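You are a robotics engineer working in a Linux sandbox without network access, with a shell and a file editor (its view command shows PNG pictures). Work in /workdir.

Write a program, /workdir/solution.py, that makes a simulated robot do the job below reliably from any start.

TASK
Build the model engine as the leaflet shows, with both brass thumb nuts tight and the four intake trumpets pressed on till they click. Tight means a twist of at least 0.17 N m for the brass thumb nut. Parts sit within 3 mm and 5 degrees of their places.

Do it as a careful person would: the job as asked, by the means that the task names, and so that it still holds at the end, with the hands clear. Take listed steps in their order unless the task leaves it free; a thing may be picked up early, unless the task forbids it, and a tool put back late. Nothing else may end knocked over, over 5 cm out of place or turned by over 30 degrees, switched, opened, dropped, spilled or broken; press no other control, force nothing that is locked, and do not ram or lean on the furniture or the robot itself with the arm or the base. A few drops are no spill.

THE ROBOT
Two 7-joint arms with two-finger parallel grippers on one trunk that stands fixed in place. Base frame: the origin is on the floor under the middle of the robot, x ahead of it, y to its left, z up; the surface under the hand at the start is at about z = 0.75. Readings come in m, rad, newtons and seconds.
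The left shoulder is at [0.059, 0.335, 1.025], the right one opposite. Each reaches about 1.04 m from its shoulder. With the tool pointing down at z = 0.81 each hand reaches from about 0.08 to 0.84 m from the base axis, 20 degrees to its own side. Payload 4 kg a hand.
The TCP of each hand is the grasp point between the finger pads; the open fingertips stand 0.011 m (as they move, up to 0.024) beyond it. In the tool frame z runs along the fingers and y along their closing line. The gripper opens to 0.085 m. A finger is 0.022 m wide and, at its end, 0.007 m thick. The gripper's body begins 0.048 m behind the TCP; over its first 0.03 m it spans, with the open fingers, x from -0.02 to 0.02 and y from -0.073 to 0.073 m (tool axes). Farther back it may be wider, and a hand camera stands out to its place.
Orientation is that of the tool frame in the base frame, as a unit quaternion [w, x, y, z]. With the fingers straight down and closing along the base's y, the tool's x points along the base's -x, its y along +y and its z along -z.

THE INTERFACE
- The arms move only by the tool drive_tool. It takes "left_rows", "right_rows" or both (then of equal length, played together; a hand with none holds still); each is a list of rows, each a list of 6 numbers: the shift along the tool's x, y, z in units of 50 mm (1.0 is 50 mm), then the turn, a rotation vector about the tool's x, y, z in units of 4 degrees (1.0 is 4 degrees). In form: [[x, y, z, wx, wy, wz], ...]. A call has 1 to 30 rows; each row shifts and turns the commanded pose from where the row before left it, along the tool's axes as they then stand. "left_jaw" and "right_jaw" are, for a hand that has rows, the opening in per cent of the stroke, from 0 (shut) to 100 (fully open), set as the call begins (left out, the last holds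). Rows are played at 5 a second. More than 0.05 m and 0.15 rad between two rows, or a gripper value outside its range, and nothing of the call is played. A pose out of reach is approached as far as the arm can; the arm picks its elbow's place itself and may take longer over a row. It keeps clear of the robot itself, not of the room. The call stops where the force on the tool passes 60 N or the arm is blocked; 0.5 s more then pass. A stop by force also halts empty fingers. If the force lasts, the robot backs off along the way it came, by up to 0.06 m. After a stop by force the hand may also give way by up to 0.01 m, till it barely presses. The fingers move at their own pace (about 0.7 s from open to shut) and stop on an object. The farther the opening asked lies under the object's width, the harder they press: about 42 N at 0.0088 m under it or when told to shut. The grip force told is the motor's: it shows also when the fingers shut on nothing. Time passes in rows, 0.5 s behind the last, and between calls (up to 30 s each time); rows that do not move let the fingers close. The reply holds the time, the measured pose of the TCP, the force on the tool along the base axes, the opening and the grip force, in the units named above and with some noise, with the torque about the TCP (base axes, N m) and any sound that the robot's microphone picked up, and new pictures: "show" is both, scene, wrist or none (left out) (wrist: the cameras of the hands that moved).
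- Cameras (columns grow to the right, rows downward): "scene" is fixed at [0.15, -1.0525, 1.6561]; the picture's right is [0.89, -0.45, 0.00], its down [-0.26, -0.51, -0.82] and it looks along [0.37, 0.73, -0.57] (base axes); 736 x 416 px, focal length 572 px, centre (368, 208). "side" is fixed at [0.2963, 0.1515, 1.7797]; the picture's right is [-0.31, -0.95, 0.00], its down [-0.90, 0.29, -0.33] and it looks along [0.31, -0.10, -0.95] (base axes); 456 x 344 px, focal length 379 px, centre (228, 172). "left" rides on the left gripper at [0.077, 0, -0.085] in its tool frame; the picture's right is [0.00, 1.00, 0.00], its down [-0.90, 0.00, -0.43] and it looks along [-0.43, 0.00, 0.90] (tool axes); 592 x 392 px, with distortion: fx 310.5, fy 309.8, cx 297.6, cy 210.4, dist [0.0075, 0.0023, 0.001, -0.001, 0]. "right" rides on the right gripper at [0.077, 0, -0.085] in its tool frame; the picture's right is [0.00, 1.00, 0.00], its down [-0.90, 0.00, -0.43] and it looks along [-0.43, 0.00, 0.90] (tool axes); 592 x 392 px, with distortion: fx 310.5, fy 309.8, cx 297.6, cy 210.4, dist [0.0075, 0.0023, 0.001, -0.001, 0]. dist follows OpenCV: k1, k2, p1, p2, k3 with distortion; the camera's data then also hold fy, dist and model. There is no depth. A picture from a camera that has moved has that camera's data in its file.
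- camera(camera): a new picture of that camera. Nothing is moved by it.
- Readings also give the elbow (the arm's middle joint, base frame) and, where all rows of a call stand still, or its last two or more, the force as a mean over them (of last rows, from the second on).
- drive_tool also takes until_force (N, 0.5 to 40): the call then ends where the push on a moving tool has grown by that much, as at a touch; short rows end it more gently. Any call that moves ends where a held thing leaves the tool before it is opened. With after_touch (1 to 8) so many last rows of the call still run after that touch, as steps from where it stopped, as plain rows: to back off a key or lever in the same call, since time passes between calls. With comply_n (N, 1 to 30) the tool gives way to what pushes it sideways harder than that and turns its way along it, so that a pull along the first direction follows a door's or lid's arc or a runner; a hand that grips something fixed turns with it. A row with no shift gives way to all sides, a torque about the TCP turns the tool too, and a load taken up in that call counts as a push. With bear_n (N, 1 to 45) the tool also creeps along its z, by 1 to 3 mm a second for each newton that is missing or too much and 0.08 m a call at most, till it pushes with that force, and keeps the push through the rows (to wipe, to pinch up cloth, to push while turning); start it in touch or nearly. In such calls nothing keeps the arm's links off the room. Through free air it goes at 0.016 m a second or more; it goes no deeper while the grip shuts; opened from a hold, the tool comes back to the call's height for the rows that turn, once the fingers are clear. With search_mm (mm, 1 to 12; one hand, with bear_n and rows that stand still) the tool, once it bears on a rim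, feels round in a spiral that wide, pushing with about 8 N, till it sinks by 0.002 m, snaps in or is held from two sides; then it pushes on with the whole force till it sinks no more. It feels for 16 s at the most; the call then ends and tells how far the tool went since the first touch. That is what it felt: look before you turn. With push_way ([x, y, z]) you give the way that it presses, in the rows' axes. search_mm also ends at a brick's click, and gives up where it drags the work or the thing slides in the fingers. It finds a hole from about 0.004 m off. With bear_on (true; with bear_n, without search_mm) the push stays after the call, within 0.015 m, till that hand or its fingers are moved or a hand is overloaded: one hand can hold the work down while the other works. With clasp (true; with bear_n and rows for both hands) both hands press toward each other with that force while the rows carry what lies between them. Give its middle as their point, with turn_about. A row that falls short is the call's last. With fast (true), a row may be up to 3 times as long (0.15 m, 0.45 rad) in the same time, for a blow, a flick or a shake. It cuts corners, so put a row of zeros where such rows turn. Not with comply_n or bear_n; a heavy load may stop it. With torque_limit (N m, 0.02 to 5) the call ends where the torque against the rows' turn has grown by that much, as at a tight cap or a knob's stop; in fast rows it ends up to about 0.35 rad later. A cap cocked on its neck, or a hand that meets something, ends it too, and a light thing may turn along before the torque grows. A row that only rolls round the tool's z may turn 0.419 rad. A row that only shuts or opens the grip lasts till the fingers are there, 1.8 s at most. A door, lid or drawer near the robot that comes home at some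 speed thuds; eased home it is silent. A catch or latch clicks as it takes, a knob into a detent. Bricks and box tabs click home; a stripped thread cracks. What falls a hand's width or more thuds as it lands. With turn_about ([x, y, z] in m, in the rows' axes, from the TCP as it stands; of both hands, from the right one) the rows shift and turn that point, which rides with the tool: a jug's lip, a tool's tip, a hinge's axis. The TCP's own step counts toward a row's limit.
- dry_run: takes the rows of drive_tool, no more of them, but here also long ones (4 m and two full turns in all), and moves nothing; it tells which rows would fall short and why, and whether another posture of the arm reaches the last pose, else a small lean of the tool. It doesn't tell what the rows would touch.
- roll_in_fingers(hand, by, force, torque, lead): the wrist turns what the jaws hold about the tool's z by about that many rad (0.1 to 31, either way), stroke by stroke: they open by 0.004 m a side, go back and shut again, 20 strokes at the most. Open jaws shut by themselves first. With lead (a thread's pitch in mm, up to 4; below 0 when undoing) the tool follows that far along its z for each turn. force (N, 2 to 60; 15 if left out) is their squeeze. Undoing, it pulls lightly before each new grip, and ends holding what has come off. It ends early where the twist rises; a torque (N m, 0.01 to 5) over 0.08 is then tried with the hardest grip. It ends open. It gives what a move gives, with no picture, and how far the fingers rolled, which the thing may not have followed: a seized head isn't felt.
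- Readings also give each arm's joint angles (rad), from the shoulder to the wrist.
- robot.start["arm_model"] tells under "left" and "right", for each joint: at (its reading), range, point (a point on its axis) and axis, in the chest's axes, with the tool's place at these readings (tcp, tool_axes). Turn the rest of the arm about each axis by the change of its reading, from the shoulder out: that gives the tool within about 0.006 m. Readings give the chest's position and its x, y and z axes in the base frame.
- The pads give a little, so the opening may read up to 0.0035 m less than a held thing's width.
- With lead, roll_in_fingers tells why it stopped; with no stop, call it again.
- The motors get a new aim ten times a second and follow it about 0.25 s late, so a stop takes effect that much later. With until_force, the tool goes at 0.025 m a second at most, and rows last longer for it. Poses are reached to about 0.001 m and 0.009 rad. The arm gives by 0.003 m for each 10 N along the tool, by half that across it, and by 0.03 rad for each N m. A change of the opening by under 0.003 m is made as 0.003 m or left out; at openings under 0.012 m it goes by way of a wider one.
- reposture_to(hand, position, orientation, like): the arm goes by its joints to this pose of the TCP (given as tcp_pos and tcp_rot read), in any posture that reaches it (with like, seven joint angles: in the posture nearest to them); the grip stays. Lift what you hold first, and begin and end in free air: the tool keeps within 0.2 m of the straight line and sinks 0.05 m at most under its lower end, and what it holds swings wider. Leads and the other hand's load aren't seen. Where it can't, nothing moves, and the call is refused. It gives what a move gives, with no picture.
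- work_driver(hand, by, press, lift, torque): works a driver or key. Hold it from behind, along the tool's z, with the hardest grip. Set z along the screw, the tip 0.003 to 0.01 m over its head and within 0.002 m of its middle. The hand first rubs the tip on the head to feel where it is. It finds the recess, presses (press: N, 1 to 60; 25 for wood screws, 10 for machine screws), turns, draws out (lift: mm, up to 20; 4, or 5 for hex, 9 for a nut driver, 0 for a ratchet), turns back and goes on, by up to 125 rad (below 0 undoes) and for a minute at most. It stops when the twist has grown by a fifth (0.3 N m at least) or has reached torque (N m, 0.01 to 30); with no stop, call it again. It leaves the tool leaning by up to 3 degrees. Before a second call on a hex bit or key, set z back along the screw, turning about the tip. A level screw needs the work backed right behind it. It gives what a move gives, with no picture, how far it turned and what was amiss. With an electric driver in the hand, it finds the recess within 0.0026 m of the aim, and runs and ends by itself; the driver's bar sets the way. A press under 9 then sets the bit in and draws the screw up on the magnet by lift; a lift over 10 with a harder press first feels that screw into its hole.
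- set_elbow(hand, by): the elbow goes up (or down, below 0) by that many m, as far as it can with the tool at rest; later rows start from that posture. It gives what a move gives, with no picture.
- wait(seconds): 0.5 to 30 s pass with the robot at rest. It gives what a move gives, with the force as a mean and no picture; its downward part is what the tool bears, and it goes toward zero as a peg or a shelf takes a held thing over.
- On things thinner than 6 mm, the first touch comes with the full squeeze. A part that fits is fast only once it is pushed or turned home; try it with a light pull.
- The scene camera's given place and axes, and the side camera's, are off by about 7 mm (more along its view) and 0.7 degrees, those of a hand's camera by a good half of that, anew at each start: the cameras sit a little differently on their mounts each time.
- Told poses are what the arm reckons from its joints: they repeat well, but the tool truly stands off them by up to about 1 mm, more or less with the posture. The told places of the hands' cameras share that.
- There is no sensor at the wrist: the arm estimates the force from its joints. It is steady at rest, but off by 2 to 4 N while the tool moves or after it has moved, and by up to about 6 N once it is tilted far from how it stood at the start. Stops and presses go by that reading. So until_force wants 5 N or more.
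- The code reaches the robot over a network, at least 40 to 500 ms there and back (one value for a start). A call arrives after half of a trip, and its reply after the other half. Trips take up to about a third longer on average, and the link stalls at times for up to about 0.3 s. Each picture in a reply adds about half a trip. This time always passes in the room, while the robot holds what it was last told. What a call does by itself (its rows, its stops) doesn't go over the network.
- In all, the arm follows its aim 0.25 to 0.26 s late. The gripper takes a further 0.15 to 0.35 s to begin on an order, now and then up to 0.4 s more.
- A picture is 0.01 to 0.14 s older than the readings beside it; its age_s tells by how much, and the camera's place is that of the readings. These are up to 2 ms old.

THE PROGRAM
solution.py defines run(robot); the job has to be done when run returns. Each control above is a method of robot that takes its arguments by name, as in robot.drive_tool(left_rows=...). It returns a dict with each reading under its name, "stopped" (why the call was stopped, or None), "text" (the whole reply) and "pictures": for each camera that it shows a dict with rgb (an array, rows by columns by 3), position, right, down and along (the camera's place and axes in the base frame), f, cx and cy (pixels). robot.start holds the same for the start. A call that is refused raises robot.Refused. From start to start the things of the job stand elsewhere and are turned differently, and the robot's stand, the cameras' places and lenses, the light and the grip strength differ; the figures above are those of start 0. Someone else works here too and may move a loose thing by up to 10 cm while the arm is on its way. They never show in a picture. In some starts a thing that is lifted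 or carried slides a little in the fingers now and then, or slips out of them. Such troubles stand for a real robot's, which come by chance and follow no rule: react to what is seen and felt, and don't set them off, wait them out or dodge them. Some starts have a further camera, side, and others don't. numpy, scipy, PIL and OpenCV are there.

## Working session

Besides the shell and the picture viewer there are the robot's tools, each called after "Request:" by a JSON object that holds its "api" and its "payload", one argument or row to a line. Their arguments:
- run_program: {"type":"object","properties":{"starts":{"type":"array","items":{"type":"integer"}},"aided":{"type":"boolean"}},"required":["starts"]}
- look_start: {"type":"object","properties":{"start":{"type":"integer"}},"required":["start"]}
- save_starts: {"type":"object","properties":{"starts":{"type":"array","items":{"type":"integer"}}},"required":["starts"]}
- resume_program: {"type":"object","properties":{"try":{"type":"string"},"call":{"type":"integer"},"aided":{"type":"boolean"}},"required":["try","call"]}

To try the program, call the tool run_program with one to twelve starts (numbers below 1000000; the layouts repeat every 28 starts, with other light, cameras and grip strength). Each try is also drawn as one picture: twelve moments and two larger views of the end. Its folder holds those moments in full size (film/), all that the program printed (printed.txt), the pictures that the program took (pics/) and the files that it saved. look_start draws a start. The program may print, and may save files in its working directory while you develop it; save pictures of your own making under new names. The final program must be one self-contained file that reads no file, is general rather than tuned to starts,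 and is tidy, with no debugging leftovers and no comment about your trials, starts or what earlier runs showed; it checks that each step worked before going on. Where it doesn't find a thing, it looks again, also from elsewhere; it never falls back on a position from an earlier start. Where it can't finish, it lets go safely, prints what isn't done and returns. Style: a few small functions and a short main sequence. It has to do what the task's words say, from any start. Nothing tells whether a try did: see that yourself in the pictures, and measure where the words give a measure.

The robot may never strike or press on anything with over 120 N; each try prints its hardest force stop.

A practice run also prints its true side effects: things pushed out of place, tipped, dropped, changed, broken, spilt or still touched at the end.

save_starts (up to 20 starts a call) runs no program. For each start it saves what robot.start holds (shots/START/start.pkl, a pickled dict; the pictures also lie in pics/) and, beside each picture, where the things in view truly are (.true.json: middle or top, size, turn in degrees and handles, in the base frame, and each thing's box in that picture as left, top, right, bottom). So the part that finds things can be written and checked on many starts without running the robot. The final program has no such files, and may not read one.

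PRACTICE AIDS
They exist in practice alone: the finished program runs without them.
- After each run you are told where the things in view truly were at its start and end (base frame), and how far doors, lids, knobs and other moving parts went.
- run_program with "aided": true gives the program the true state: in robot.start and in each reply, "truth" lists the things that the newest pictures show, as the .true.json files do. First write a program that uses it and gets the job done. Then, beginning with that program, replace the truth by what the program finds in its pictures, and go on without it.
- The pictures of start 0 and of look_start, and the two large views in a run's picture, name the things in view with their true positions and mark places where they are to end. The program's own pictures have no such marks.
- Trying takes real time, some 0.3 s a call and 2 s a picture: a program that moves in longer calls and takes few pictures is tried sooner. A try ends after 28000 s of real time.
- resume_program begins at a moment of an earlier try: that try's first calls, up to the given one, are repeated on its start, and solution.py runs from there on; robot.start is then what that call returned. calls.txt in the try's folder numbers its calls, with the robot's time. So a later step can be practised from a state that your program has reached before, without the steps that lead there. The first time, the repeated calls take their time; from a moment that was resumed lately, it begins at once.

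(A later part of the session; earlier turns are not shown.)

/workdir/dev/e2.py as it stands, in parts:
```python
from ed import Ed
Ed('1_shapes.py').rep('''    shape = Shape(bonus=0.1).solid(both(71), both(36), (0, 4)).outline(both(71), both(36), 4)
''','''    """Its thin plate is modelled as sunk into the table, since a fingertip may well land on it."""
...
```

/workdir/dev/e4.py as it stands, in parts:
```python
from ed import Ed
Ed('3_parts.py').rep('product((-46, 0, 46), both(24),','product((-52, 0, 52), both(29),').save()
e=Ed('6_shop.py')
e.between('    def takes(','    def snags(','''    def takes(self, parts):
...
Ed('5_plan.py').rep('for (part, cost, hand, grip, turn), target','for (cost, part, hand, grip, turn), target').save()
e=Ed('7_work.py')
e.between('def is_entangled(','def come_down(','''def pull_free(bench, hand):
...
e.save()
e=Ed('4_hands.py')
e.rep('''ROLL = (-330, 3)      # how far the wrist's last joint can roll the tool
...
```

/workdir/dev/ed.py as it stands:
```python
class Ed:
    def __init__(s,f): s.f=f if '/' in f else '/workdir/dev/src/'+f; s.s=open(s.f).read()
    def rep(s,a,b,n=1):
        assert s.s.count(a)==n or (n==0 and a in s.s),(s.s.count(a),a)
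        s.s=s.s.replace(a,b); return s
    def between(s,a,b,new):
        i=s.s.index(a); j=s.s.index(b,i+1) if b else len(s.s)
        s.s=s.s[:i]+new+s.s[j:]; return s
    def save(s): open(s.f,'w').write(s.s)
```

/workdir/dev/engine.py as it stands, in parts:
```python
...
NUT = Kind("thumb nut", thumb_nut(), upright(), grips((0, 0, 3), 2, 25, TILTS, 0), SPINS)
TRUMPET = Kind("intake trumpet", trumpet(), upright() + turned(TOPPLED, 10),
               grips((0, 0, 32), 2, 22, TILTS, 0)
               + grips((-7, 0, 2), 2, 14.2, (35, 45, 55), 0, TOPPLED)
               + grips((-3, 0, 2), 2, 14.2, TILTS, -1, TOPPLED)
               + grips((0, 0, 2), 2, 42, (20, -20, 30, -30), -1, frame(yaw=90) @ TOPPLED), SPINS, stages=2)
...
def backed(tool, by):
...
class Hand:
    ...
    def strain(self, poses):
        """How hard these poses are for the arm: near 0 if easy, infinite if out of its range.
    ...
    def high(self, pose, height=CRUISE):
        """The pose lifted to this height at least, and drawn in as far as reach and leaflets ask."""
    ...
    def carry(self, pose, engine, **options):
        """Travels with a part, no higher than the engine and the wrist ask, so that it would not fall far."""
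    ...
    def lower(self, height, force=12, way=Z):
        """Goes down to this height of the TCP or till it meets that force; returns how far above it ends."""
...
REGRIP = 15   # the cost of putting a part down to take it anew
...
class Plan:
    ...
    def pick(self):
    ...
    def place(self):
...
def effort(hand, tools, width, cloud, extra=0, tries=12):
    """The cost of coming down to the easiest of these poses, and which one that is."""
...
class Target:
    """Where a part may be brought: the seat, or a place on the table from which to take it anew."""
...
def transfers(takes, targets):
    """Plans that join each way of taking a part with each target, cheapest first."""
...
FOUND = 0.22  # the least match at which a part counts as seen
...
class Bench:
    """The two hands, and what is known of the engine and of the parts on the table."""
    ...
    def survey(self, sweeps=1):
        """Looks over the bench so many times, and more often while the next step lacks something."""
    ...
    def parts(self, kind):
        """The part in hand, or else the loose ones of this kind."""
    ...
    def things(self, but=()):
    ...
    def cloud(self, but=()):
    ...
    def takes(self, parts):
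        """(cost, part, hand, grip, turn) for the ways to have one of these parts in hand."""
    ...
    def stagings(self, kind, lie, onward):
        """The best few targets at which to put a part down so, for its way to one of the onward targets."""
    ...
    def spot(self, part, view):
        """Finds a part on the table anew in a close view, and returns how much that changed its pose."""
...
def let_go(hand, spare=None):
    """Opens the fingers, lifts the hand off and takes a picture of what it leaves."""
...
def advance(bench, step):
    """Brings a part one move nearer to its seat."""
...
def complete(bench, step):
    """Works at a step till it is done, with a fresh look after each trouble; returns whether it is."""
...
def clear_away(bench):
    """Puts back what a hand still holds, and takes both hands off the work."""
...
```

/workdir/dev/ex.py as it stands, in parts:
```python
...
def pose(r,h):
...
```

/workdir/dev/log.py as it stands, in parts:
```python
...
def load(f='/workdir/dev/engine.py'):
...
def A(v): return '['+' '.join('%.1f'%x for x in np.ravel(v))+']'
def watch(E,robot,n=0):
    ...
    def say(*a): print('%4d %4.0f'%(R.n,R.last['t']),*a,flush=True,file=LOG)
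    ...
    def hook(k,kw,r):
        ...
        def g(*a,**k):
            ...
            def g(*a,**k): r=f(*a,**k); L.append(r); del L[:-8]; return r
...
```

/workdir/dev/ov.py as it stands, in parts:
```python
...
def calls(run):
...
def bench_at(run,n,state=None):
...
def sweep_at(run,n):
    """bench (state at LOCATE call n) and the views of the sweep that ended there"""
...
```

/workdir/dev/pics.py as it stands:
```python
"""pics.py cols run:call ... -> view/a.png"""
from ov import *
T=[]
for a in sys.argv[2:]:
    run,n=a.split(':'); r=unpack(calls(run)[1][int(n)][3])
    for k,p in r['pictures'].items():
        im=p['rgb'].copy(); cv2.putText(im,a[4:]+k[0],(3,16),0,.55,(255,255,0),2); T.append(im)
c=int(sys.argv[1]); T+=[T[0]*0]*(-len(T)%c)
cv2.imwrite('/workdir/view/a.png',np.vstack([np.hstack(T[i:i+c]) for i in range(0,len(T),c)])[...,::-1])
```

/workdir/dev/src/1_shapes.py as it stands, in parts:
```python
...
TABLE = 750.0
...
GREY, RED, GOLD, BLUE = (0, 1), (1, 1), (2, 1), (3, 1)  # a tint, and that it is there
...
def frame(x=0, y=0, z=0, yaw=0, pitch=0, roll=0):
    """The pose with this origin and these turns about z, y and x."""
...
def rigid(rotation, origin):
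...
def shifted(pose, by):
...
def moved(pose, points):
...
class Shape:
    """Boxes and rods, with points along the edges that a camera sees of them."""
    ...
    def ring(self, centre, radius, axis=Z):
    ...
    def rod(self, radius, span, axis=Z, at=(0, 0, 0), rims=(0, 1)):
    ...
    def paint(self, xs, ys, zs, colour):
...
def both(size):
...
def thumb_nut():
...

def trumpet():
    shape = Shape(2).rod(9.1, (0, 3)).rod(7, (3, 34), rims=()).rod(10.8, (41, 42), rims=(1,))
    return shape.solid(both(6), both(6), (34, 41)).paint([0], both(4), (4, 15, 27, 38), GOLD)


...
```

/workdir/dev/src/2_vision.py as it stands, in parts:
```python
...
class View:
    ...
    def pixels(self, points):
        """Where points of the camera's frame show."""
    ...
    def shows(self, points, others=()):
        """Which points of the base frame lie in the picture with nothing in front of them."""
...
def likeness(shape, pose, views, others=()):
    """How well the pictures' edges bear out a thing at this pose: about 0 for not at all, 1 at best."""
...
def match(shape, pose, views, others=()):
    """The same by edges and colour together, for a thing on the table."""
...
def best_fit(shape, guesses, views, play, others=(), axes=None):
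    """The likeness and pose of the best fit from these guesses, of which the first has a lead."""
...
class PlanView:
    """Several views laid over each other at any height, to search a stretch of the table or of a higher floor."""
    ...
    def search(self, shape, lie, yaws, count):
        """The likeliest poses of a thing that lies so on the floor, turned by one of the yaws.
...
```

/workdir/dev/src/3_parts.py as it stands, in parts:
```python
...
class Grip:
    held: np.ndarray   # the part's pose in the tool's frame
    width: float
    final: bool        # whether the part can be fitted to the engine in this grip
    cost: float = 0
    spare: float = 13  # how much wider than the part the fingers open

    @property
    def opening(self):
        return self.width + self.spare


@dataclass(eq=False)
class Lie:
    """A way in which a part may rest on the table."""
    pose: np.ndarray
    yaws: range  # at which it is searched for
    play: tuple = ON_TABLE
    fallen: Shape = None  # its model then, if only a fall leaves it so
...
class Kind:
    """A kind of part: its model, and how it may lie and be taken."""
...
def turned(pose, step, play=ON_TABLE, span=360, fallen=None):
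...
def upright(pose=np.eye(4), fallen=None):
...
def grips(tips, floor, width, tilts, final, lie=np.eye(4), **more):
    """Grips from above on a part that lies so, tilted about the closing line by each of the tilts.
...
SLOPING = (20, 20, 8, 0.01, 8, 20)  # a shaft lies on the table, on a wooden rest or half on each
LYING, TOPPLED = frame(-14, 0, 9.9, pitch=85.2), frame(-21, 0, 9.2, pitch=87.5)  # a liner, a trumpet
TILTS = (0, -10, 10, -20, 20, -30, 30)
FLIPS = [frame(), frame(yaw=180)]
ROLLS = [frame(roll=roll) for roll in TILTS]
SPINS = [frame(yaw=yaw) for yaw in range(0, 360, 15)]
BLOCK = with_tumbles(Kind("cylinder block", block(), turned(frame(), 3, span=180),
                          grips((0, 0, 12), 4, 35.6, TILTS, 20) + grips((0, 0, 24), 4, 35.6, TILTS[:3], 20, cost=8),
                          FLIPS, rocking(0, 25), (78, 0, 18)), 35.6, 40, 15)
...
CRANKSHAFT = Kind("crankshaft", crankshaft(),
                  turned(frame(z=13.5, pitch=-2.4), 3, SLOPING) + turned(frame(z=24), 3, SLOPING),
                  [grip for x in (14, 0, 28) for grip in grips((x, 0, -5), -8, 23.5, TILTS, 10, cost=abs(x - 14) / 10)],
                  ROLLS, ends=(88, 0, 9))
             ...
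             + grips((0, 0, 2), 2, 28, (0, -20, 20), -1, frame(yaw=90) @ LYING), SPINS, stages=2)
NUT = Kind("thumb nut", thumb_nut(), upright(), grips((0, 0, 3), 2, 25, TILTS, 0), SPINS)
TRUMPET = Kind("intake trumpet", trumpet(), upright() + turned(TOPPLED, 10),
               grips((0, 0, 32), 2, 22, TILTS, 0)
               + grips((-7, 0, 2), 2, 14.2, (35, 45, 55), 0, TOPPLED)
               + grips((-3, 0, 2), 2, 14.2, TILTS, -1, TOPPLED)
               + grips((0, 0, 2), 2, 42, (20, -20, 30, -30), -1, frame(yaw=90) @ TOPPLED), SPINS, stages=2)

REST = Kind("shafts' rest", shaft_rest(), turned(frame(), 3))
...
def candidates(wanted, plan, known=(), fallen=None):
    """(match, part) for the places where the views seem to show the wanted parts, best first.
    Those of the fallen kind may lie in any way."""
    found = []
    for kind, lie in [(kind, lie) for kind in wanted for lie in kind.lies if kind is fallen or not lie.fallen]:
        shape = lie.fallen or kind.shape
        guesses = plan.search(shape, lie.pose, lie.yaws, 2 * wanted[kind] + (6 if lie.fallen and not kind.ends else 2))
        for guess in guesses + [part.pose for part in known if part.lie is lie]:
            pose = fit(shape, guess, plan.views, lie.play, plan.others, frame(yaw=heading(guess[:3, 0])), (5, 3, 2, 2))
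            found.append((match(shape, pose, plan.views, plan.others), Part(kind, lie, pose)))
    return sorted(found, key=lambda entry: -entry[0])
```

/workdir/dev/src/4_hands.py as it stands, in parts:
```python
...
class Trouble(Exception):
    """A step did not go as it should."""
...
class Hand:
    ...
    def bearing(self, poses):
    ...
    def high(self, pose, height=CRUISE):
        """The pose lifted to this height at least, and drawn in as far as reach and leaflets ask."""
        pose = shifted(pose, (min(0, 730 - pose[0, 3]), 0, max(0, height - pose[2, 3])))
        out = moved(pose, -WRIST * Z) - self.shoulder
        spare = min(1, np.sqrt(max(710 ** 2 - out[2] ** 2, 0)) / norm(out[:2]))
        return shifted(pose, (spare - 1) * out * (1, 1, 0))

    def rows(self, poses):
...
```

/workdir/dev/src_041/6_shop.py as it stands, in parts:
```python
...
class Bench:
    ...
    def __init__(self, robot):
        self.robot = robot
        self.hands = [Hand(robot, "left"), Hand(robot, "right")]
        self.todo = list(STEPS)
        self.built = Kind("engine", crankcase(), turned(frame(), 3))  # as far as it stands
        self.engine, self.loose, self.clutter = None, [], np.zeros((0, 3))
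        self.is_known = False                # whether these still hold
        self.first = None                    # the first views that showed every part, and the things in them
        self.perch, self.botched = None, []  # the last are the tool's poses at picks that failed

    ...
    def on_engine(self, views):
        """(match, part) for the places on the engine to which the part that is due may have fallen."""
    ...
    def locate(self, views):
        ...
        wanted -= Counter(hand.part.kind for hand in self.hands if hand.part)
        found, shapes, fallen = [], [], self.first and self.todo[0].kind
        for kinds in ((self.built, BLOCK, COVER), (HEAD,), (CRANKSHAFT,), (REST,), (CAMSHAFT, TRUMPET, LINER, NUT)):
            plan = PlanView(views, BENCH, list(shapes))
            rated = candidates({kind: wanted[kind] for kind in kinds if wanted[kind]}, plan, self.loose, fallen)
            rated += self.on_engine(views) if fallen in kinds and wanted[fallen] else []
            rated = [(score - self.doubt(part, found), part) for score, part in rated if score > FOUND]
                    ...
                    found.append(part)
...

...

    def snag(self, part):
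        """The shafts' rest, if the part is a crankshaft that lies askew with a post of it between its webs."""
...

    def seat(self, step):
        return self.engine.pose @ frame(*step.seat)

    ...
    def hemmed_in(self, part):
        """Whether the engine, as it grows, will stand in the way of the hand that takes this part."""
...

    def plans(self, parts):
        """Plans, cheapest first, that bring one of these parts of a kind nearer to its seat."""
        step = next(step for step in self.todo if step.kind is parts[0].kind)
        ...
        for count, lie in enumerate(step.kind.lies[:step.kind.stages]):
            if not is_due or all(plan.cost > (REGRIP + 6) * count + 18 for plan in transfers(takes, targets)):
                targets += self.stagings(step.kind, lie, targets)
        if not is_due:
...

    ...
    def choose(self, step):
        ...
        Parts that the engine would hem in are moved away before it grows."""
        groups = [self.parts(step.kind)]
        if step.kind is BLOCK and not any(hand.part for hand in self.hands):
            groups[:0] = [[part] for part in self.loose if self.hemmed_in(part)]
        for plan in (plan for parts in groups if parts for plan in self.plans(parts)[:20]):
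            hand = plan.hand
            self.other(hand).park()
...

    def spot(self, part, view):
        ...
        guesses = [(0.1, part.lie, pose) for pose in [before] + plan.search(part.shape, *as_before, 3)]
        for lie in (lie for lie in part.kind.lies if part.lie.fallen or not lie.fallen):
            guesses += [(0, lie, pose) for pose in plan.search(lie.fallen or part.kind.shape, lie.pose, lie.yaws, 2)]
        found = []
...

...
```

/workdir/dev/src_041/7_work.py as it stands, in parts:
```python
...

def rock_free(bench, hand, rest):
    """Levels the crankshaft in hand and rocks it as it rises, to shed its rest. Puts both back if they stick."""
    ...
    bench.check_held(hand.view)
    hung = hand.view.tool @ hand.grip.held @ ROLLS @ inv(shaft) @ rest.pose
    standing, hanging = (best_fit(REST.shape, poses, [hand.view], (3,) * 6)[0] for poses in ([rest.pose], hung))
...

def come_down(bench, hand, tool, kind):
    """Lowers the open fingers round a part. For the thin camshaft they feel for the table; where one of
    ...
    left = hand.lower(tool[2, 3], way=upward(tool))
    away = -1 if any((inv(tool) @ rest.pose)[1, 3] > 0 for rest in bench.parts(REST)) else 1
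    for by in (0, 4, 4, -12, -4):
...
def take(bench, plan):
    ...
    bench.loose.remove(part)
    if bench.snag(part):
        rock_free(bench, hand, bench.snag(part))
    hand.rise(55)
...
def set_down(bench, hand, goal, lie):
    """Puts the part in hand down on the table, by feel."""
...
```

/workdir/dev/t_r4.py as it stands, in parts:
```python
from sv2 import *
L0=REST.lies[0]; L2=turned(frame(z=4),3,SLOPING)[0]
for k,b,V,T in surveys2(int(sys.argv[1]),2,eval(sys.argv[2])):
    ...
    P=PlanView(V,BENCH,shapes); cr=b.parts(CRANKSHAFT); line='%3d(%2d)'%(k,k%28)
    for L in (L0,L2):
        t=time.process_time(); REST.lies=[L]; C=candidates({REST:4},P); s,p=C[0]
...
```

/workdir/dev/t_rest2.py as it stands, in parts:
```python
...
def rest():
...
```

```bash
cd /workdir/dev; pkill -f t_r4.py; sed -i 's/L2=turned(frame(z=4),3,SLOPING)\[0\]/L2=turned(frame(),3,SLOPING)[0]/; s/for L in (L0,L2):/for L in (L2,):/' t_r4.py; S="[30,51,53,73,81,45,36,143,129,59,31,50]"; (python t_r4.py 0 $S > r4_2.txt 2>&1 &  python t_r4.py 1 $S > r4_3.txt 2>&1; wait); cat r4_2.txt r4_3.txt
```

```text
 30( 2) | 35/16 [708   6 -98] z0 3.7s crank [724.   4. 775.] -98
 36( 8) | 36/11 [711  -3 -86] z-0 3.9s crank [728.  -1. 773.] -86
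 50(22) | 49/17 [ 725 -105 -101] z1 3.6s SNAG crank [ 716. -129.  777.] 91
 59( 3) | 31/17 [713  71 -92] z3 3.5s SNAG crank [743. -39. 772.] -94
129(17) | 27/18 [771  21 -90] z1 3.5s crank [787.  21. 774.] -89
143( 3) | 26/20 [727  72 -92] z0 3.4s SNAG crank [743. -38. 773.] -94
 31( 3) | 32/17 [715  72 -93] z-0 4.1s SNAG crank [743. -39. 772.] -94
 45(17) | 34/18 [765  21 -91] z1 4.0s crank [786.  21. 775.] -90
 51(23) | 37/17 [714  44 -94] z0 3.7s crank [760. -29. 762.] 79
 53(25) | 27/16 [ 697 -176  -94] z-0 3.4s crank [ 734. -178.  775.] -92
 73(17) | 29/18 [772  20 -90] z0 3.7s crank [788.  20. 775.] -90
 81(25) | 27/16 [ 695 -176  -93] z-0 3.4s crank [ 732. -178.  775.] -92
```

```bash
cd /workdir/dev; cat > t_r5.py <<'EOF'
from ov import *
for run,ns in (('041_start136',(197,198,199,329,330,331,332,333,473,474,475,476)),('041_start127',(288,289,290,291)),('041_start146',(323,324,325,326))):
    d,C=calls(run)
    for n in ns:
        _,k,kw,r=C[n][:4]; h='left' if 'left_rows' in kw else 'right'
        print(run[4:],n,k,h,'rows',len(kw.get(h+'_rows',[])),'jaw',kw.get(h+'_jaw') and round(kw[h+'_jaw']*.853,1),'t %.1f'%r['t'],np.round(1000*np.array(r[h+'_tcp_pos']),1),'w %.1f F %.1f'%(1000*r[h+'_gripper_width'],r[h+'_gripper_force']),np.round(r[h+'_wrist_force'],1),r['stopped'] and r['stopped'][:60])
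EOF
python t_r5.py; awk '$1>=315 && $1<=340' ../runs/041_start146/log.txt | cut -c1-200; python pics.py 2 041_start136:323 041_start136:324 041_start136:331 041_start136:469
```

```text
start136 197 drive_tool right rows 1 jaw 13.0 t 560.7 [743.7 -53.8 778.6] w 24.8 F 37.5 [-1.5 -0.9 -0.1] None
start136 198 drive_tool right rows 3 jaw None t 562.1 [744.  -53.7 833.3] w 24.8 F 36.3 [-0.2 -0.6 -0.7] None
start136 199 drive_tool right rows 15 jaw None t 565.5 [ 521.  -208.1  814.8] w 12.2 F 0.0 [-0.1  0.4  1.9] stopped in row 15 (right hand): the held thing left the tool
start136 329 drive_tool right rows 1 jaw 30.0 t 998.2 [465.7 -43.3 781. ] w 42.5 F 37.6 [-1.4 -0.2  1.3] None
start136 330 drive_tool right rows 3 jaw None t 999.4 [465.9 -43.6 836.5] w 42.5 F 36.8 [-0.7 -0.5  0. ] None
start136 331 drive_tool right rows 14 jaw None t 1002.9 [419.8  59.7 815.6] w 42.5 F 37.7 [-0.5  0.6 -0.8] None
start136 332 drive_tool right rows 1 jaw None t 1003.8 [421.1  58.2 805.4] w 40.7 F 1.6 [-1.1  0.6  0.1] None
start136 333 drive_tool right rows 4 jaw None t 1004.3 [421.4  58.5 805.6] w 29.5 F 0.2 [-0.4  0.7  0.1] stopped in row 1 (right hand): the held thing left the tool;
start136 473 drive_tool left rows 1 jaw None t 1312.0 [459.9 199.9 807. ] w 35.3 F 0.0 [-1.2  1.4  3. ] None
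start136 474 drive_tool left rows 1 jaw 10.0 t 1313.4 [459.9 199.9 807. ] w 21.6 F 36.7 [-1.5  0.9  3.4] None
start136 475 drive_tool left rows 3 jaw None t 1314.8 [459.3 199.8 862.2] w 20.9 F 0.2 [ 1.6  0.1 -0.6] None
start136 476 drive_tool left rows 13 jaw None t 1315.3 [459.2 199.8 863.2] w 10.1 F 0.0 [-0.6 -0.6  0.3] stopped in row 1 (left hand): the held thing left the tool; 
start127 288 drive_tool right rows 7 jaw None t 896.6 [ 457.1 -323.4  776.9] w 27.5 F 0.0 [0.7 2.  1.4] None
start127 289 drive_tool right rows 1 jaw None t 897.4 [ 456.4 -324.8  776.9] w 27.5 F 0.1 [-0.9  2.5 -0.6] None
start127 290 drive_tool right rows 1 jaw 2.2 t 898.6 [ 456.5 -324.7  777. ] w 14.1 F 28.9 [-0.9  2.5 -0.6] None
start127 291 drive_tool right rows 3 jaw None t 900.0 [ 457.2 -325.   832.6] w 1.7 F 0.0 [ 1.1  1.9 -1.3] stopped in row 3 (right hand): the held thing left the tool;
start146 323 drive_tool right rows 1 jaw None t 940.5 [ 715.  -285.9  780.7] w 54.8 F 0.2 [ 1.3 -0.1 -1.5] None
start146 324 drive_tool right rows 1 jaw 30.0 t 941.9 [ 715.1 -285.6  780.9] w 42.0 F 27.7 [ 1.8 -0.1 -1. ] None
start146 325 drive_tool right rows 3 jaw None t 943.2 [ 714.1 -285.6  835.4] w 42.0 F 28.7 [-0.2 -1.5 -2.2] None
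start146 326 drive_tool right rows 15 jaw None t 946.6 [ 458.5 -199.5  834.7] w 29.5 F 0.1 [ 0.6 -1.8 -1. ] stopped in row 14 (right hand): the held thing left the tool
 315  918   pressed True
 315  918   eng 70 [0.0 -0.3 0.1 0.1]
 315  918   SEATED 0.2 intake trumpet 72/72/55 [0.0 0.0 -0.7 0.3 -1.0 -0.0] 0.72
 317  925 PLAN intake trumpet r cost 43 from [693.8 -291.1 8.9] tilt 0 -> stage1 [449.5 -181.8] tilt 0 w42 3.2s J56 [3.6 72.4]
 318  929   spot 31/31/41/41/5/5/6/6 m 1 [-0.0 5.4 -0.1 6.9 -0.0 -0.3]
 319  929 PLAN intake trumpet r cost 43 from [692.8 -285.8 8.9] tilt 0 -> stage1 [449.5 -181.8] tilt 0 w42 3.1s J56 [15.5 71.7]
 320  936   spot 31/31/34/34/3/3/4/4 m 1 [0.0 -0.3 0.1 0.4 -0.0 -0.0]
 325  943   took w 42.0
 326  947    TEXT: stopped in row 14 (right hand): the held thing left the tool; the commanded pose is now the measured one | 
 326  947 PRINT Trouble: the intake trumpet slipped out of the fingers
 335  967 LOCATE 39s engine [594.8 20.7 -90.1] {' rest': 1, 'umpet': 2}
 337 1001 PLAN intake trumpet r cost 26 from [488.5 -211.2 8.9] tilt 45 -> stage0 [400.0 -180.0] tilt 42 w14 0.9s J56 [18.1 77.1]
 338 1006   spot 32/32/54/54/6/6/1/1 m 0 [0.0 -0.6 0.8 0.2 0.0 -0.0]
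```

View /workdir/view/a.png

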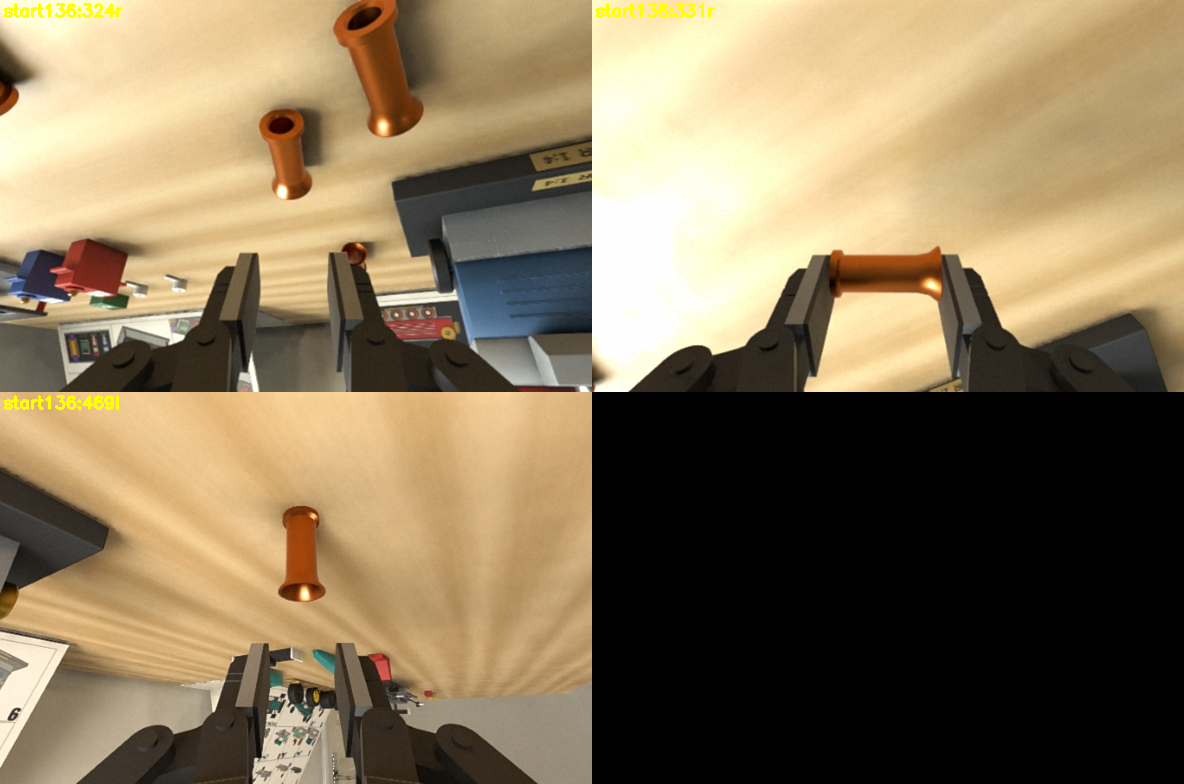

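```bash
cd /workdir/dev; cat > t_n1.py <<'EOF'
from ov import *
b,V,_=sweep_at('041_start136',208)
n=b.parts(NUT)[0]; print(n.pose[:3,3])
W=[bench_at('041_start136',k,208)[1] for k in (211,213)]
up=frame(z=15,pitch=180)
for r in (5,5.5,6,6.5,7,7.5):
    S=Shape(2).rod(12.4,(5,15)).rod(r,(0,5)).ring(0*Z,3.2).paint(both(6),both(6),[6],GOLD)
    p=fit(S,frame(*n.pose[:2,3],750)@up,V+W,ON_TABLE[:5]+(.01,))
    print(r,p[:3,3].round(1),'survey %.2f %.2f'%(likeness(S,p,V),match(S,p,V)),['%.2f'%likeness(S,fit(S,p,[w],ON_TABLE[:5]+(.01,)),[w]) for w in W])
S=NUT.shape; p=fit(S,n.pose,V,ON_TABLE[:5]+(.01,)); print('upright model %.2f %.2f'%(likeness(S,p,V),match(S,p,V)))
T=[]
for v in V+W:
    q=n.pose[:3,3][None]+8*Z
    if v.shows(q)[0]:
        c=v.pixels(moved(inv(v.camera),q))[0].astype(int)
        T.append(cv2.resize(cv2.copyMakeBorder(v.image,40,40,40,40,0)[c[1]:c[1]+80,c[0]:c[0]+80],None,fx=3,fy=3,interpolation=cv2.INTER_CUBIC))
cv2.imwrite('/workdir/view/a.png',np.hstack(T[-5:])[...,::-1])
EOF
python t_n1.py
```

```text
[ 492.69 -230.09  749.96]
5 [ 493.1 -228.9  765. ] survey 0.67 0.66 ['0.60', '0.63']
5.5 [ 493.1 -228.9  765. ] survey 0.61 0.60 ['0.53', '0.55']
6 [ 493.  -228.8  764.9] survey 0.61 0.60 ['0.51', '0.54']
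6.5 [ 493.  -228.9  765. ] survey 0.61 0.60 ['0.53', '0.55']
7 [ 493.  -228.8  765.1] survey 0.61 0.60 ['0.50', '0.57']
7.5 [ 493.1 -229.   765.1] survey 0.61 0.60 ['0.52', '0.54']
upright model 0.63 0.62
```

View /workdir/view/a.png

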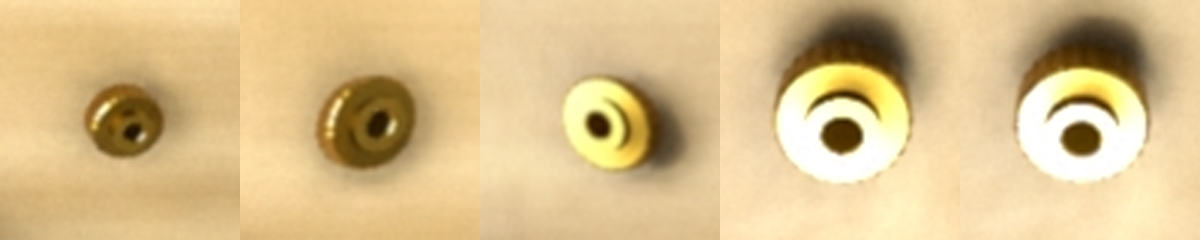

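```bash
cd /workdir/dev; cat > t_n2.py <<'EOF'
from ov import *
b,V,_=sweep_at('041_start136',208)
n=b.parts(NUT)[0]
W=[bench_at('041_start136',k,208)[1] for k in (211,213)]
up=frame(z=15,pitch=180); R=[]; PL=ON_TABLE[:5]+(.01,)
def model(z,rk,r,foot):
    S=Shape(2).rod(12.4,(z+.7,14.3),rims=(1,)).ring(z*Z,rk).rod(r,(0,z),rims=(0,1) if foot else (0,)).ring(0*Z,3.2).paint(both(6),both(6),[6],GOLD); return S
for z,rk,r,foot in product((3.5,4,4.5,5,6),(11.85,12.2),(5.5,6,6.5),(0,1)):
    S=model(z,rk,r,foot)
    p=fit(S,frame(*n.pose[:2,3],750)@up,V+W,PL)
    R.append((np.mean([likeness(S,fit(S,p,[w],PL),[w]) for w in W]),match(S,p,V),z,rk,r,foot))
for e in sorted(R)[-8:]: print(np.round(e,2).tolist())
S=model(*sorted(R)[-1][2:])
# an upright nut seen with both models
b,V,_=sweep_at('041_start136',298); n=b.parts(NUT)[0]; w=bench_at('041_start136',301,298)[1]
for name,M,l in (('upright',NUT.shape,np.eye(4)),('inverted',S,up)):
    P=PlanView([w],(n.pose[0,3]-40,n.pose[0,3]+40,n.pose[1,3]-40,n.pose[1,3]+40))
    print(name,'survey %.2f'%match(M,fit(M,n.pose@l,V,PL),V),'close',['%.2f'%match(M,fit(M,g,[w],PL),[w]) for g in P.search(M,l,[0],2)])
EOF
python t_n2.py
```

```text
[0.61, 0.69, 4.0, 11.85, 6.5, 0.0]
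[0.61, 0.69, 3.5, 11.85, 6.5, 0.0]
[0.61, 0.68, 4.5, 11.85, 6.0, 0.0]
[0.61, 0.68, 4.0, 11.85, 5.5, 0.0]
[0.62, 0.68, 4.0, 11.85, 6.0, 0.0]
[0.62, 0.66, 3.5, 11.85, 5.5, 1.0]
[0.62, 0.69, 3.5, 11.85, 6.0, 0.0]
[0.63, 0.69, 3.5, 11.85, 5.5, 0.0]
upright survey 0.39 close ['0.10', '0.01']
inverted survey 0.23 close ['0.05', '0.13']
```

```bash
cd /workdir/dev; python pics.py 2 041_start136:301 041_start136:307 041_start136:194 041_start136:314
```

```text
(no output)
```

View /workdir/view/a.png

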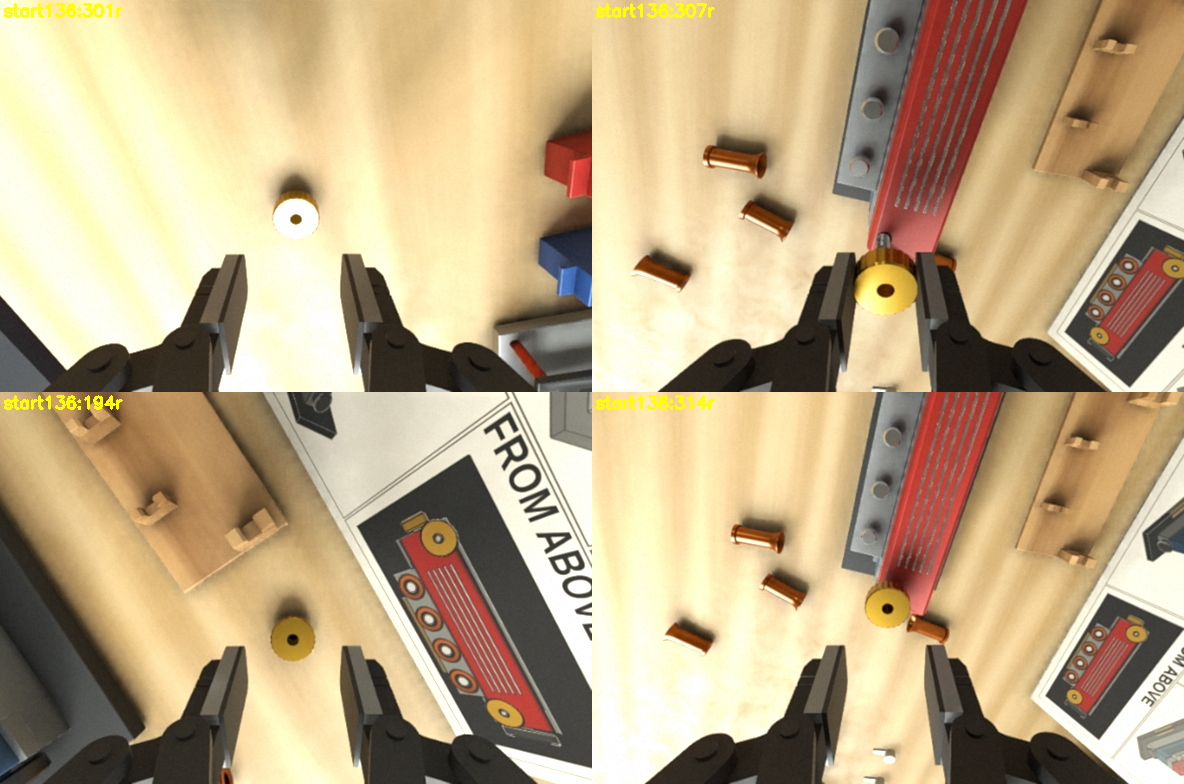

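```bash
cd /workdir/dev; python - <<'EOF'
from ed import *
e=Ed('1_shapes.py')
e.rep('''def trumpet():''','''def fallen_nut():
    shape = Shape(2).rod(12.4, (4.7, 14.3), rims=(1,)).ring(4 * Z, 11.85).rod(6, (0, 4), rims=(0,))
    return shape.ring(0 * Z, 3.2).paint(both(6), both(6), [8], GOLD)


def trumpet():'''); e.save()
e=Ed('3_parts.py')
e.rep('''LYING, TOPPLED = frame(-14, 0, 9.9, pitch=85.2), frame(-21, 0, 9.2, pitch=87.5)  # a liner, a trumpet
''','''LYING, TOPPLED = frame(-14, 0, 9.9, pitch=85.2), frame(-21, 0, 9.2, pitch=87.5)  # a liner, a trumpet
ON_RIM = frame(-10, 0, 12.4, pitch=90)                                           # a nut
''')
e.rep('''NUT = Kind("thumb nut", thumb_nut(), upright(), grips((0, 0, 3), 2, 25, TILTS, 0), SPINS)
''','''NUT = Kind("thumb nut", thumb_nut(),
           upright() + turned(ON_RIM, 10, fallen=fallen_nut()) + upright(frame(z=15, pitch=180), fallen_nut()),
           grips((0, 0, 3), 2, 25, TILTS, 0)
           + grips((0, 0, 2), 2, 25, (0, 40, 50), -1, ON_RIM)
           + grips((-3.8, 0, 0), 1, 25, (-40, -50), -1, ON_RIM), SPINS, stages=2)
''')
e.rep('''        guesses = plan.search(shape, lie.pose, lie.yaws, 2 * wanted[kind] + (6 if lie.fallen and not kind.ends else 2))
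''','''        is_elusive = kind is REST or (lie.fallen and not kind.ends)
        guesses = plan.search(shape, lie.pose, lie.yaws, 2 * wanted[kind] + (8 if is_elusive else 2))
'''); e.save()
e=Ed('4_hands.py')
e.rep('''        """The pose lifted to this height at least, and drawn in as far as reach and leaflets ask."""
        pose = shifted(pose, (min(0, 730 - pose[0, 3]), 0, max(0, height - pose[2, 3])))
''','''        """The pose lifted to this height at least, and drawn in as far as reach and leaflets ask.
        Fingers that point back at the shoulder are turned straight down, as the wrist asks up there."""
        pose = shifted(pose, (min(0, 730 - pose[0, 3]), 0, max(0, height - pose[2, 3])))
        if height and pose[:3, 2] @ frame(yaw=self.bearing(pose))[:3, 0] < -0.3:
            pose = pose @ rigid(Rotation.align_vectors([-pose[2, :3]], [Z])[0], (0, 0, 0))
'''); e.save()
e=Ed('6_shop.py')
e.rep('''        self.perch, self.botched = None, []''','''        self.fallen = None                   # the kind of part that may have fallen since
        self.perch, self.botched = None, []''')
e.rep('''        found, shapes, fallen = [], [], self.first and self.todo[0].kind
''','''        found, shapes, self.fallen = [], [], self.first and self.todo[0].kind
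''')
e.rep('''plan, self.loose, fallen)
            rated += self.on_engine(views) if fallen in kinds and wanted[fallen] else []''','''plan, self.loose, self.fallen)
            rated += self.on_engine(views) if self.fallen in kinds and wanted[self.fallen] else []''')
e.rep('''if part.lie.fallen or not lie.fallen):''','''if part.kind is self.fallen or not lie.fallen):''')
e.between('    def snag(self, part):','    def seat(self','''    @property
    def rests(self):
        return [part for part in self.loose if part.kind is REST]

    def may_snag(self, part):
        """Whether the part is a crankshaft that lies askew with a post of its rest between its webs."""
        offs = [moved(inv(part.pose) @ rest.pose, REST.shape.skin) for rest in self.rests]
        return part.kind is CRANKSHAFT and part.pose[2, 3] > TABLE + 16 and all(
            ((abs(off[:, 0]) < 53) & (norm(off[:, 1:], axis=1) < 13)).any() for off in offs)

''')
e.rep('''    def plans(self, parts):
        """Plans, cheapest first, that bring one of these parts of a kind nearer to its seat."""''','''    def plans(self, parts, is_thorough=False):
        """Plans, cheapest first, that bring one of these parts of a kind nearer to its seat."""''')
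e.rep('''            if not is_due or all(plan.cost > (REGRIP + 6) * count + 18 for plan in transfers(takes, targets)):
''','''            bar = (REGRIP + 6) * count + 18
            if is_thorough or not is_due or all(plan.cost > bar for plan in transfers(takes, targets)):
''')
e.rep('''        groups = [self.parts(step.kind)]
        if step.kind is BLOCK and not any(hand.part for hand in self.hands):
            groups[:0] = [[part] for part in self.loose if self.hemmed_in(part)]
        for plan in (plan for parts in groups if parts for plan in self.plans(parts)[:20]):
''','''        asks = [(self.parts(step.kind), False), (self.parts(step.kind), True)]
        if step.kind is BLOCK and not any(hand.part for hand in self.hands):
            asks[:0] = [([part], True) for part in self.loose if self.hemmed_in(part)]
        for plan in (plan for ask in asks for plan in self.plans(*ask)[:20]):
''')
e.rep('''if is_thorough or not is_due or all(''','''if is_thorough or all(''')
e.save()
e=Ed('7_work.py')
e.rep('def rock_free(bench, hand, rest):','def rock_free(bench, hand):')
e.between('    hung = hand.view.tool','def come_down','''    for rest in bench.rests:
        hung = hand.view.tool @ hand.grip.held @ ROLLS @ inv(shaft) @ rest.pose
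        standing, hanging = (best_fit(REST.shape, poses, [hand.view], (3,) * 6)[0] for poses in ([rest.pose], hung))
        if hanging > standing + 0.15:
            set_down(bench, hand, hand.part.pose, hand.part.lie)
            raise Trouble("the crankshaft is jammed on its rest")


''')
e.rep('for rest in bench.parts(REST))','for rest in bench.rests)')
e.rep('''    if bench.snag(part):
        rock_free(bench, hand, bench.snag(part))''','''    if bench.may_snag(part):
        rock_free(bench, hand)''')
e.save()
EOF
python build.py; grep -n "def state" -A22 rec.py; cat drop.py
```

```text
24:def state(b,E):
25-    P=lambda p:p and (p.kind.name,p.pose,p.kind.lies.index(p.lie))
26-    return dict(v=3,perch=b.perch and (b.hands.index(b.perch.hand),None,b.perch.tool,b.perch.is_fast),todo=[E.STEPS.index(s) for s in b.todo],engine=P(b.engine),loose=[P(p) for p in b.loose],clutter=b.clutter.astype(np.float32),
27-      hands=[dict(mount=h.mount,wood=h.wood,skew=h.skew,aim=h.aim,grip=h.grip and (h.grip.held,h.grip.width,h.grip.final,h.grip.cost,h.grip.spare),part=P(h.part)) for h in b.hands])
28-def restore(b,S,E):
29-    K={s.kind.name:s.kind for s in E.STEPS}; K['crankcase']=K['engine']=b.built; K[E.REST.name]=E.REST
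30-    def P(p):
31-        if not p: return None
32-        k=K[p[0]]; return E.Part(k,k.lies[p[2]] if S.get('v')==3 else min(k.lies,key=lambda l:abs(l.pose[2,3]+750-p[1][2,3])+30*abs(l.pose[2,2]-p[1][2,2])),p[1])
33-    b.todo=[E.STEPS[i] for i in S.get('todo',range(9,15))]; b.built.shape=E.crankcase()
34-    for s in E.STEPS:
35-        if s not in b.todo: b.built.shape=b.built.shape.joined(s.kind.shape,s.seat)
36-    b.engine=P(S['engine']); b.loose=[P(p) for p in S['loose']]; b.clutter=S['clutter']; b.is_known=True
37-    b.perch=S.get('perch') and E.Perch(b.hands[S['perch'][0]],E.Part(b.todo[0].kind,b.todo[0].kind.lies[0],E.frame(460,0,750)@b.todo[0].kind.lies[0].pose),*S['perch'][2:])
38-    for h,d in zip(b.hands,S['hands']):
39-        vars(h).update(d); h.wood=h.wood[[0,1,2,0]]; h.part=P(d['part']); h.grip=d.get('grip') and E.Grip(*d['grip']); h.note({**b.robot.start,'pictures':{}})
"""aided harness: lets go of parts part way through their first carry to the seat"""
import os
from log import *
def run_drops(robot,scenarios,claim,same=None):
    k=0
    while True:
        try: os.makedirs('/workdir/dev/cache/%s_%d'%(claim,k)); break
        except FileExistsError: k+=1
    import glob
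    for d in glob.glob('/workdir/runs/%s_*'%same) if same else []:
        if np.allclose(pickle.load(open(d+'/calls.pkl','rb'))[3]['left_tcp_pos'],robot.start['left_tcp_pos'],atol=3e-4): k=int(open(d+'/log.txt').readline().split()[3])
    plan=dict(scenarios[k%len(scenarios)]); E=load(); G=watch(E,robot); G.say('SCENARIO',k,plan); S=types.SimpleNamespace(at=None)
    def truth(name):
        for t in G.R.truth:
            if name in t['name']: G.say('   TRUE',t['name'],np.round(np.array(t['centre'])*1000),t['yaw'],t['tilt'])
    carry,drive,locate=E.Hand.carry,E.Hand.drive,E.Bench.locate
    def carry2(h,*a,**kw):
        key=[n for n in plan if n in h.part.kind.name]
        if key and G.b.perch: S.at=plan.pop(key[0])
        carry(h,*a,**kw)
    def drive2(h,poses,opening=None,**kw):
        if S.at is None: return drive(h,poses,opening,**kw)
        n=max(1,min(len(poses)-1,int(S.at*len(poses)))); S.at=None; part=h.part
        if n>3: drive(h,poses[:n-3])
        h.part=None; drive(h,poses[max(0,n-3):n+1],h.grip.width+7); h.jaws(h.grip.width-12); h.part=part
        G.say('DROPPED',part.kind.name,'row %d/%d'%(n,len(poses)),'over',A((np.linalg.inv(G.b.engine.pose)@poses[n]@h.grip.held)[:3,3])); S.name=part.kind.name
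        drive(h,[h.aim],look=True)
    def locate2(b,v):
        locate(b,v)
        if getattr(S,'name',None):
            for p in b.loose:
                if p.kind.name==S.name: G.say('   FOUND',A(p.pose[:3,3]),'lie',p.kind.lies.index(p.lie))
            for t in S.seen.values():
                if S.name in t['name']: G.say('   TRUE',np.round(np.array(t['centre'])*1000),t['yaw'],t['tilt'])
        S.seen.clear()
    S.seen={}; hook=G.R.hook
    def hook2(k,kw,r):
        hook(k,kw,r)
        for t in r.get('truth') or []: S.seen[t['name'],tuple(np.round(t['centre'],2))]=t
    G.R.hook=hook2; E.Hand.carry,E.Hand.drive,E.Bench.locate=carry2,drive2,locate2
    b=E.Bench(G.R); b.todo=b.todo[:9]+b.todo[11:]+b.todo[9:11]
    for step in list(b.todo):
        if not plan: break
        if not any(n in step.kind.name for n in plan) and step.kind in (E.TRUMPET,E.NUT): b.todo.remove(step); b.todo.append(step); continue
        if not E.complete(b,step): G.say('FAILED',step.kind.name); break
    E.clear_away(b); G.say('END',plan)
```

```bash
cd /workdir/dev; cat > flip.py <<'EOF'
"""aided harness: puts a part into a fallen lie with the planner, then lets the program right it"""
import os
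from log import *
def run_flips(robot,scenarios,claim):
    k=0
    while True:
        try: os.makedirs('/workdir/dev/cache/%s_%d'%(claim,k)); break
        except FileExistsError: k+=1
    E=load(); G=watch(E,robot); b=E.Bench(G.R); b.survey(); G.say('SCENARIO',k,scenarios[k%len(scenarios)])
    seen={}; hook=G.R.hook
    def hook2(kk,kw,r):
        hook(kk,kw,r)
        for t in r.get('truth') or []: seen[t['name'],tuple(np.round(t['centre'],2))]=t
    G.R.hook=hook2
    def truth(K):
        for t in seen.values():
            if K.name in t['name']: G.say('   TRUE',np.round(np.array(t['centre'])*1000),t['yaw'],t['tilt'])
    plans,choose,locate=E.Bench.plans,E.Bench.choose,E.Bench.locate
    class Done(Exception): pass
    for name,how in scenarios[k%len(scenarios)]:
        K=getattr(E,name); step=next(s for s in b.todo if s.kind is K); b.todo.remove(step); b.todo.insert(0,step)
        try:
            if name=='CRANKSHAFT':
                goal=b.engine.pose@E.frame(*how); goals=goal@K.twins; cloud=b.cloud()[:1]
                T=[E.Target(goals,lambda h,g:E.effort(h,goals@np.linalg.inv(g.held),g.opening,cloud),K.lies[1])]
                E.Bench.plans=lambda b,parts,*a:E.transfers(b.takes(parts),T)
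                sd=E.set_down
                def drop(b,h,goal,lie):
                    h.carry(E.shifted(goal,100*E.Z)@np.linalg.inv(h.grip.held),b.engine.pose); h.lower((goal@np.linalg.inv(h.grip.held))[2,3],6); b.loose.append(h.part); h.part.lie=lie; h.part.pose=goal; E.let_go(h,5)
                E.set_down=drop; hops=1
            else:
                T=[E.Target(np.eye(4)[None],lambda h,g:(0,0))]; b.todo.insert(0,step); chain=[]
                for i in how[::-1]: T=b.stagings(K,K.lies[i],T); chain.insert(0,T)
                b.todo.pop(0); hops=len(how)
            part=None
            for hop in range(hops):
                if name!='CRANKSHAFT':
                    T=chain[hop]; E.Bench.plans=lambda b,parts,*a:E.transfers(b.takes([part] if part else parts),T)
                for _ in range(3):
                    old={id(p):p.lie for p in b.loose}; before=list(b.loose); E.advance(b,step)
                    if b.loose[-1] is not before[-1] or b.loose[-1].lie is not old[id(b.loose[-1])]: break
                part=b.loose[-1]
        except E.Trouble as e: G.say('SETUP FAILED',e)
        if name=='CRANKSHAFT': E.set_down=sd
        E.Bench.plans=plans; G.say('SET UP',name); b.is_known=False; seen.clear(); b.botched.clear()
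        at=part.pose[:3,3].copy() if part else np.zeros(3); S=types.SimpleNamespace(part=None)
        def locate2(b,v):
            locate(b,v)
            for p in b.loose:
                if p.kind is K: G.say('   FOUND',A(p.pose[:3,3]),'lie',K.lies.index(p.lie))
            truth(K); seen.clear()
            S.part=min([p for p in b.loose if p.kind is K],key=lambda p:np.linalg.norm(p.pose[:3,3]-(S.part.pose[:3,3] if S.part else at)),default=None)
        def plans2(b,parts,*a): return plans(b,parts if any(h.part for h in b.hands) else [S.part],*a)
        def choose2(b,s):
            p=choose(b,s)
            if not p.lie and name!='CRANKSHAFT' and p.part.lie is K.lies[0]: raise Done
            return p
        E.Bench.locate,E.Bench.plans,E.Bench.choose=locate2,plans2,choose2
        try: G.say('RESULT',E.complete(b,step))
        except Done: G.say('RIGHTED',name); truth(K)
        E.Bench.locate,E.Bench.plans,E.Bench.choose=locate,plans,choose
    E.clear_away(b); G.say('END')
EOF
cat > t_f1.py <<'EOF'
from ov import *
t=time.process_time()
b,V,_=sweep_at('041_start136',208); b.first=([],[]); b.first=None
b0,V0,_=sweep_at('041_start136',8); b.first=(V0,b0.things()); b.loose=[p for p in b.loose if p.kind is not NUT]
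b.locate(V); n=b.parts(NUT)[0]; print(NUT.lies.index(n.lie),n.pose[:3,3],time.process_time()-t)
for k in range(3):
    t=time.process_time(); P=b.plans([n]); p=P[0]
    print(len(P),'%.0f'%p.cost,p.hand.name,'pick z',p.pick[:3,2].round(2),'place z',p.place[:3,2].round(2),p.goal[:3,3].round(),p.lie and NUT.lies.index(p.lie),'%.1fs'%(time.process_time()-t))
    if not p.lie: break
    n.lie,n.pose=p.lie,max(p.goal@NUT.twins,key=lambda pose:pose[2,:3]@p.lie.pose[2,:3])
b,_=bench_at('041_start136',211,208); b.fallen=NUT; n=b.parts(NUT)[0]; print('spot',b.spot(n,_),NUT.lies.index(n.lie))
b,_=bench_at('041_start136',301,298); b.fallen=NUT; n=b.parts(NUT)[0]; print('spot',b.spot(n,_),NUT.lies.index(n.lie))
b,_=bench_at('041_start127',352,352)
for p in b.plans(b.parts(TRUMPET))[:3]:
    h=p.hand; print('%.0f'%p.cost,h.name,p.pick[:3,3].round(),'z',p.pick[:3,2].round(2),'strain',h.strain(np.array([p.pick,backed(p.pick,55),h.high(p.pick),p.place,h.high(p.place)])).round(1),h.high(p.pick)[:3,2])
EOF
python t_f1.py
```

```text
2 [ 493.12 -228.35  764.77] 34.739303339
15 51 left pick z [-0.32 -0.56 -0.77] place z [-0.38 -0.66 -0.64] [465. 209. 762.] 1 1.4s
6 28 left pick z [ 0.32  0.56 -0.77] place z [-0.38 -0.66 -0.64] [380. 140. 750.] 0 0.5s
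4 6 right pick z [ 0. -0. -1.] place z [-0. -0. -1.] [585. -16. 878.] None 0.2s
spot 180.63405867527035 2
spot 0.6236779401682369 0
29 right [ 512. -153.  778.] z [-0.57 -0.08 -0.82] strain [4.  5.1 1.3 3.1 3.1] [ 0.  0. -1.]
32 right [ 512. -153.  778.] z [-0.57 -0.08 -0.82] strain [4.  5.1 1.3 3.3 3.4] [ 0.  0. -1.]
38 right [ 512. -153.  778.] z [-0.57 -0.08 -0.82] strain [ 4.   5.1  1.3 10.5  inf] [ 0.  0. -1.]
```

```bash
cd /workdir/dev; python - <<'EOF'
from ed import *
e=Ed('./flip.py')
e.between("    k=0\n","    seen={}","""    E=load(); G=watch(E,robot); b=E.Bench(G.R); b.survey(); k=1
    if b.may_snag(b.parts(E.CRANKSHAFT)[0]): k=0
    while k:
        try: os.makedirs('/workdir/dev/cache/%s_%d'%(claim,k)); break
        except FileExistsError: k+=1
    G.say('SCENARIO',k,scenarios[k%len(scenarios)])
"""); e.save()
EOF
cat > ../solution.py <<'EOF'
import sys; sys.path.insert(0,'/workdir/dev')
from flip import *
def run(robot):
    run_flips(robot,[[('CRANKSHAFT',(0,36,29))],[('NUT',[1,2]),('LINER',[1,2])],[('COVER',[1,3])],[('LINER',[1,2]),('NUT',[1,2])]],'f1')
EOF
```

```text
(no output)
```

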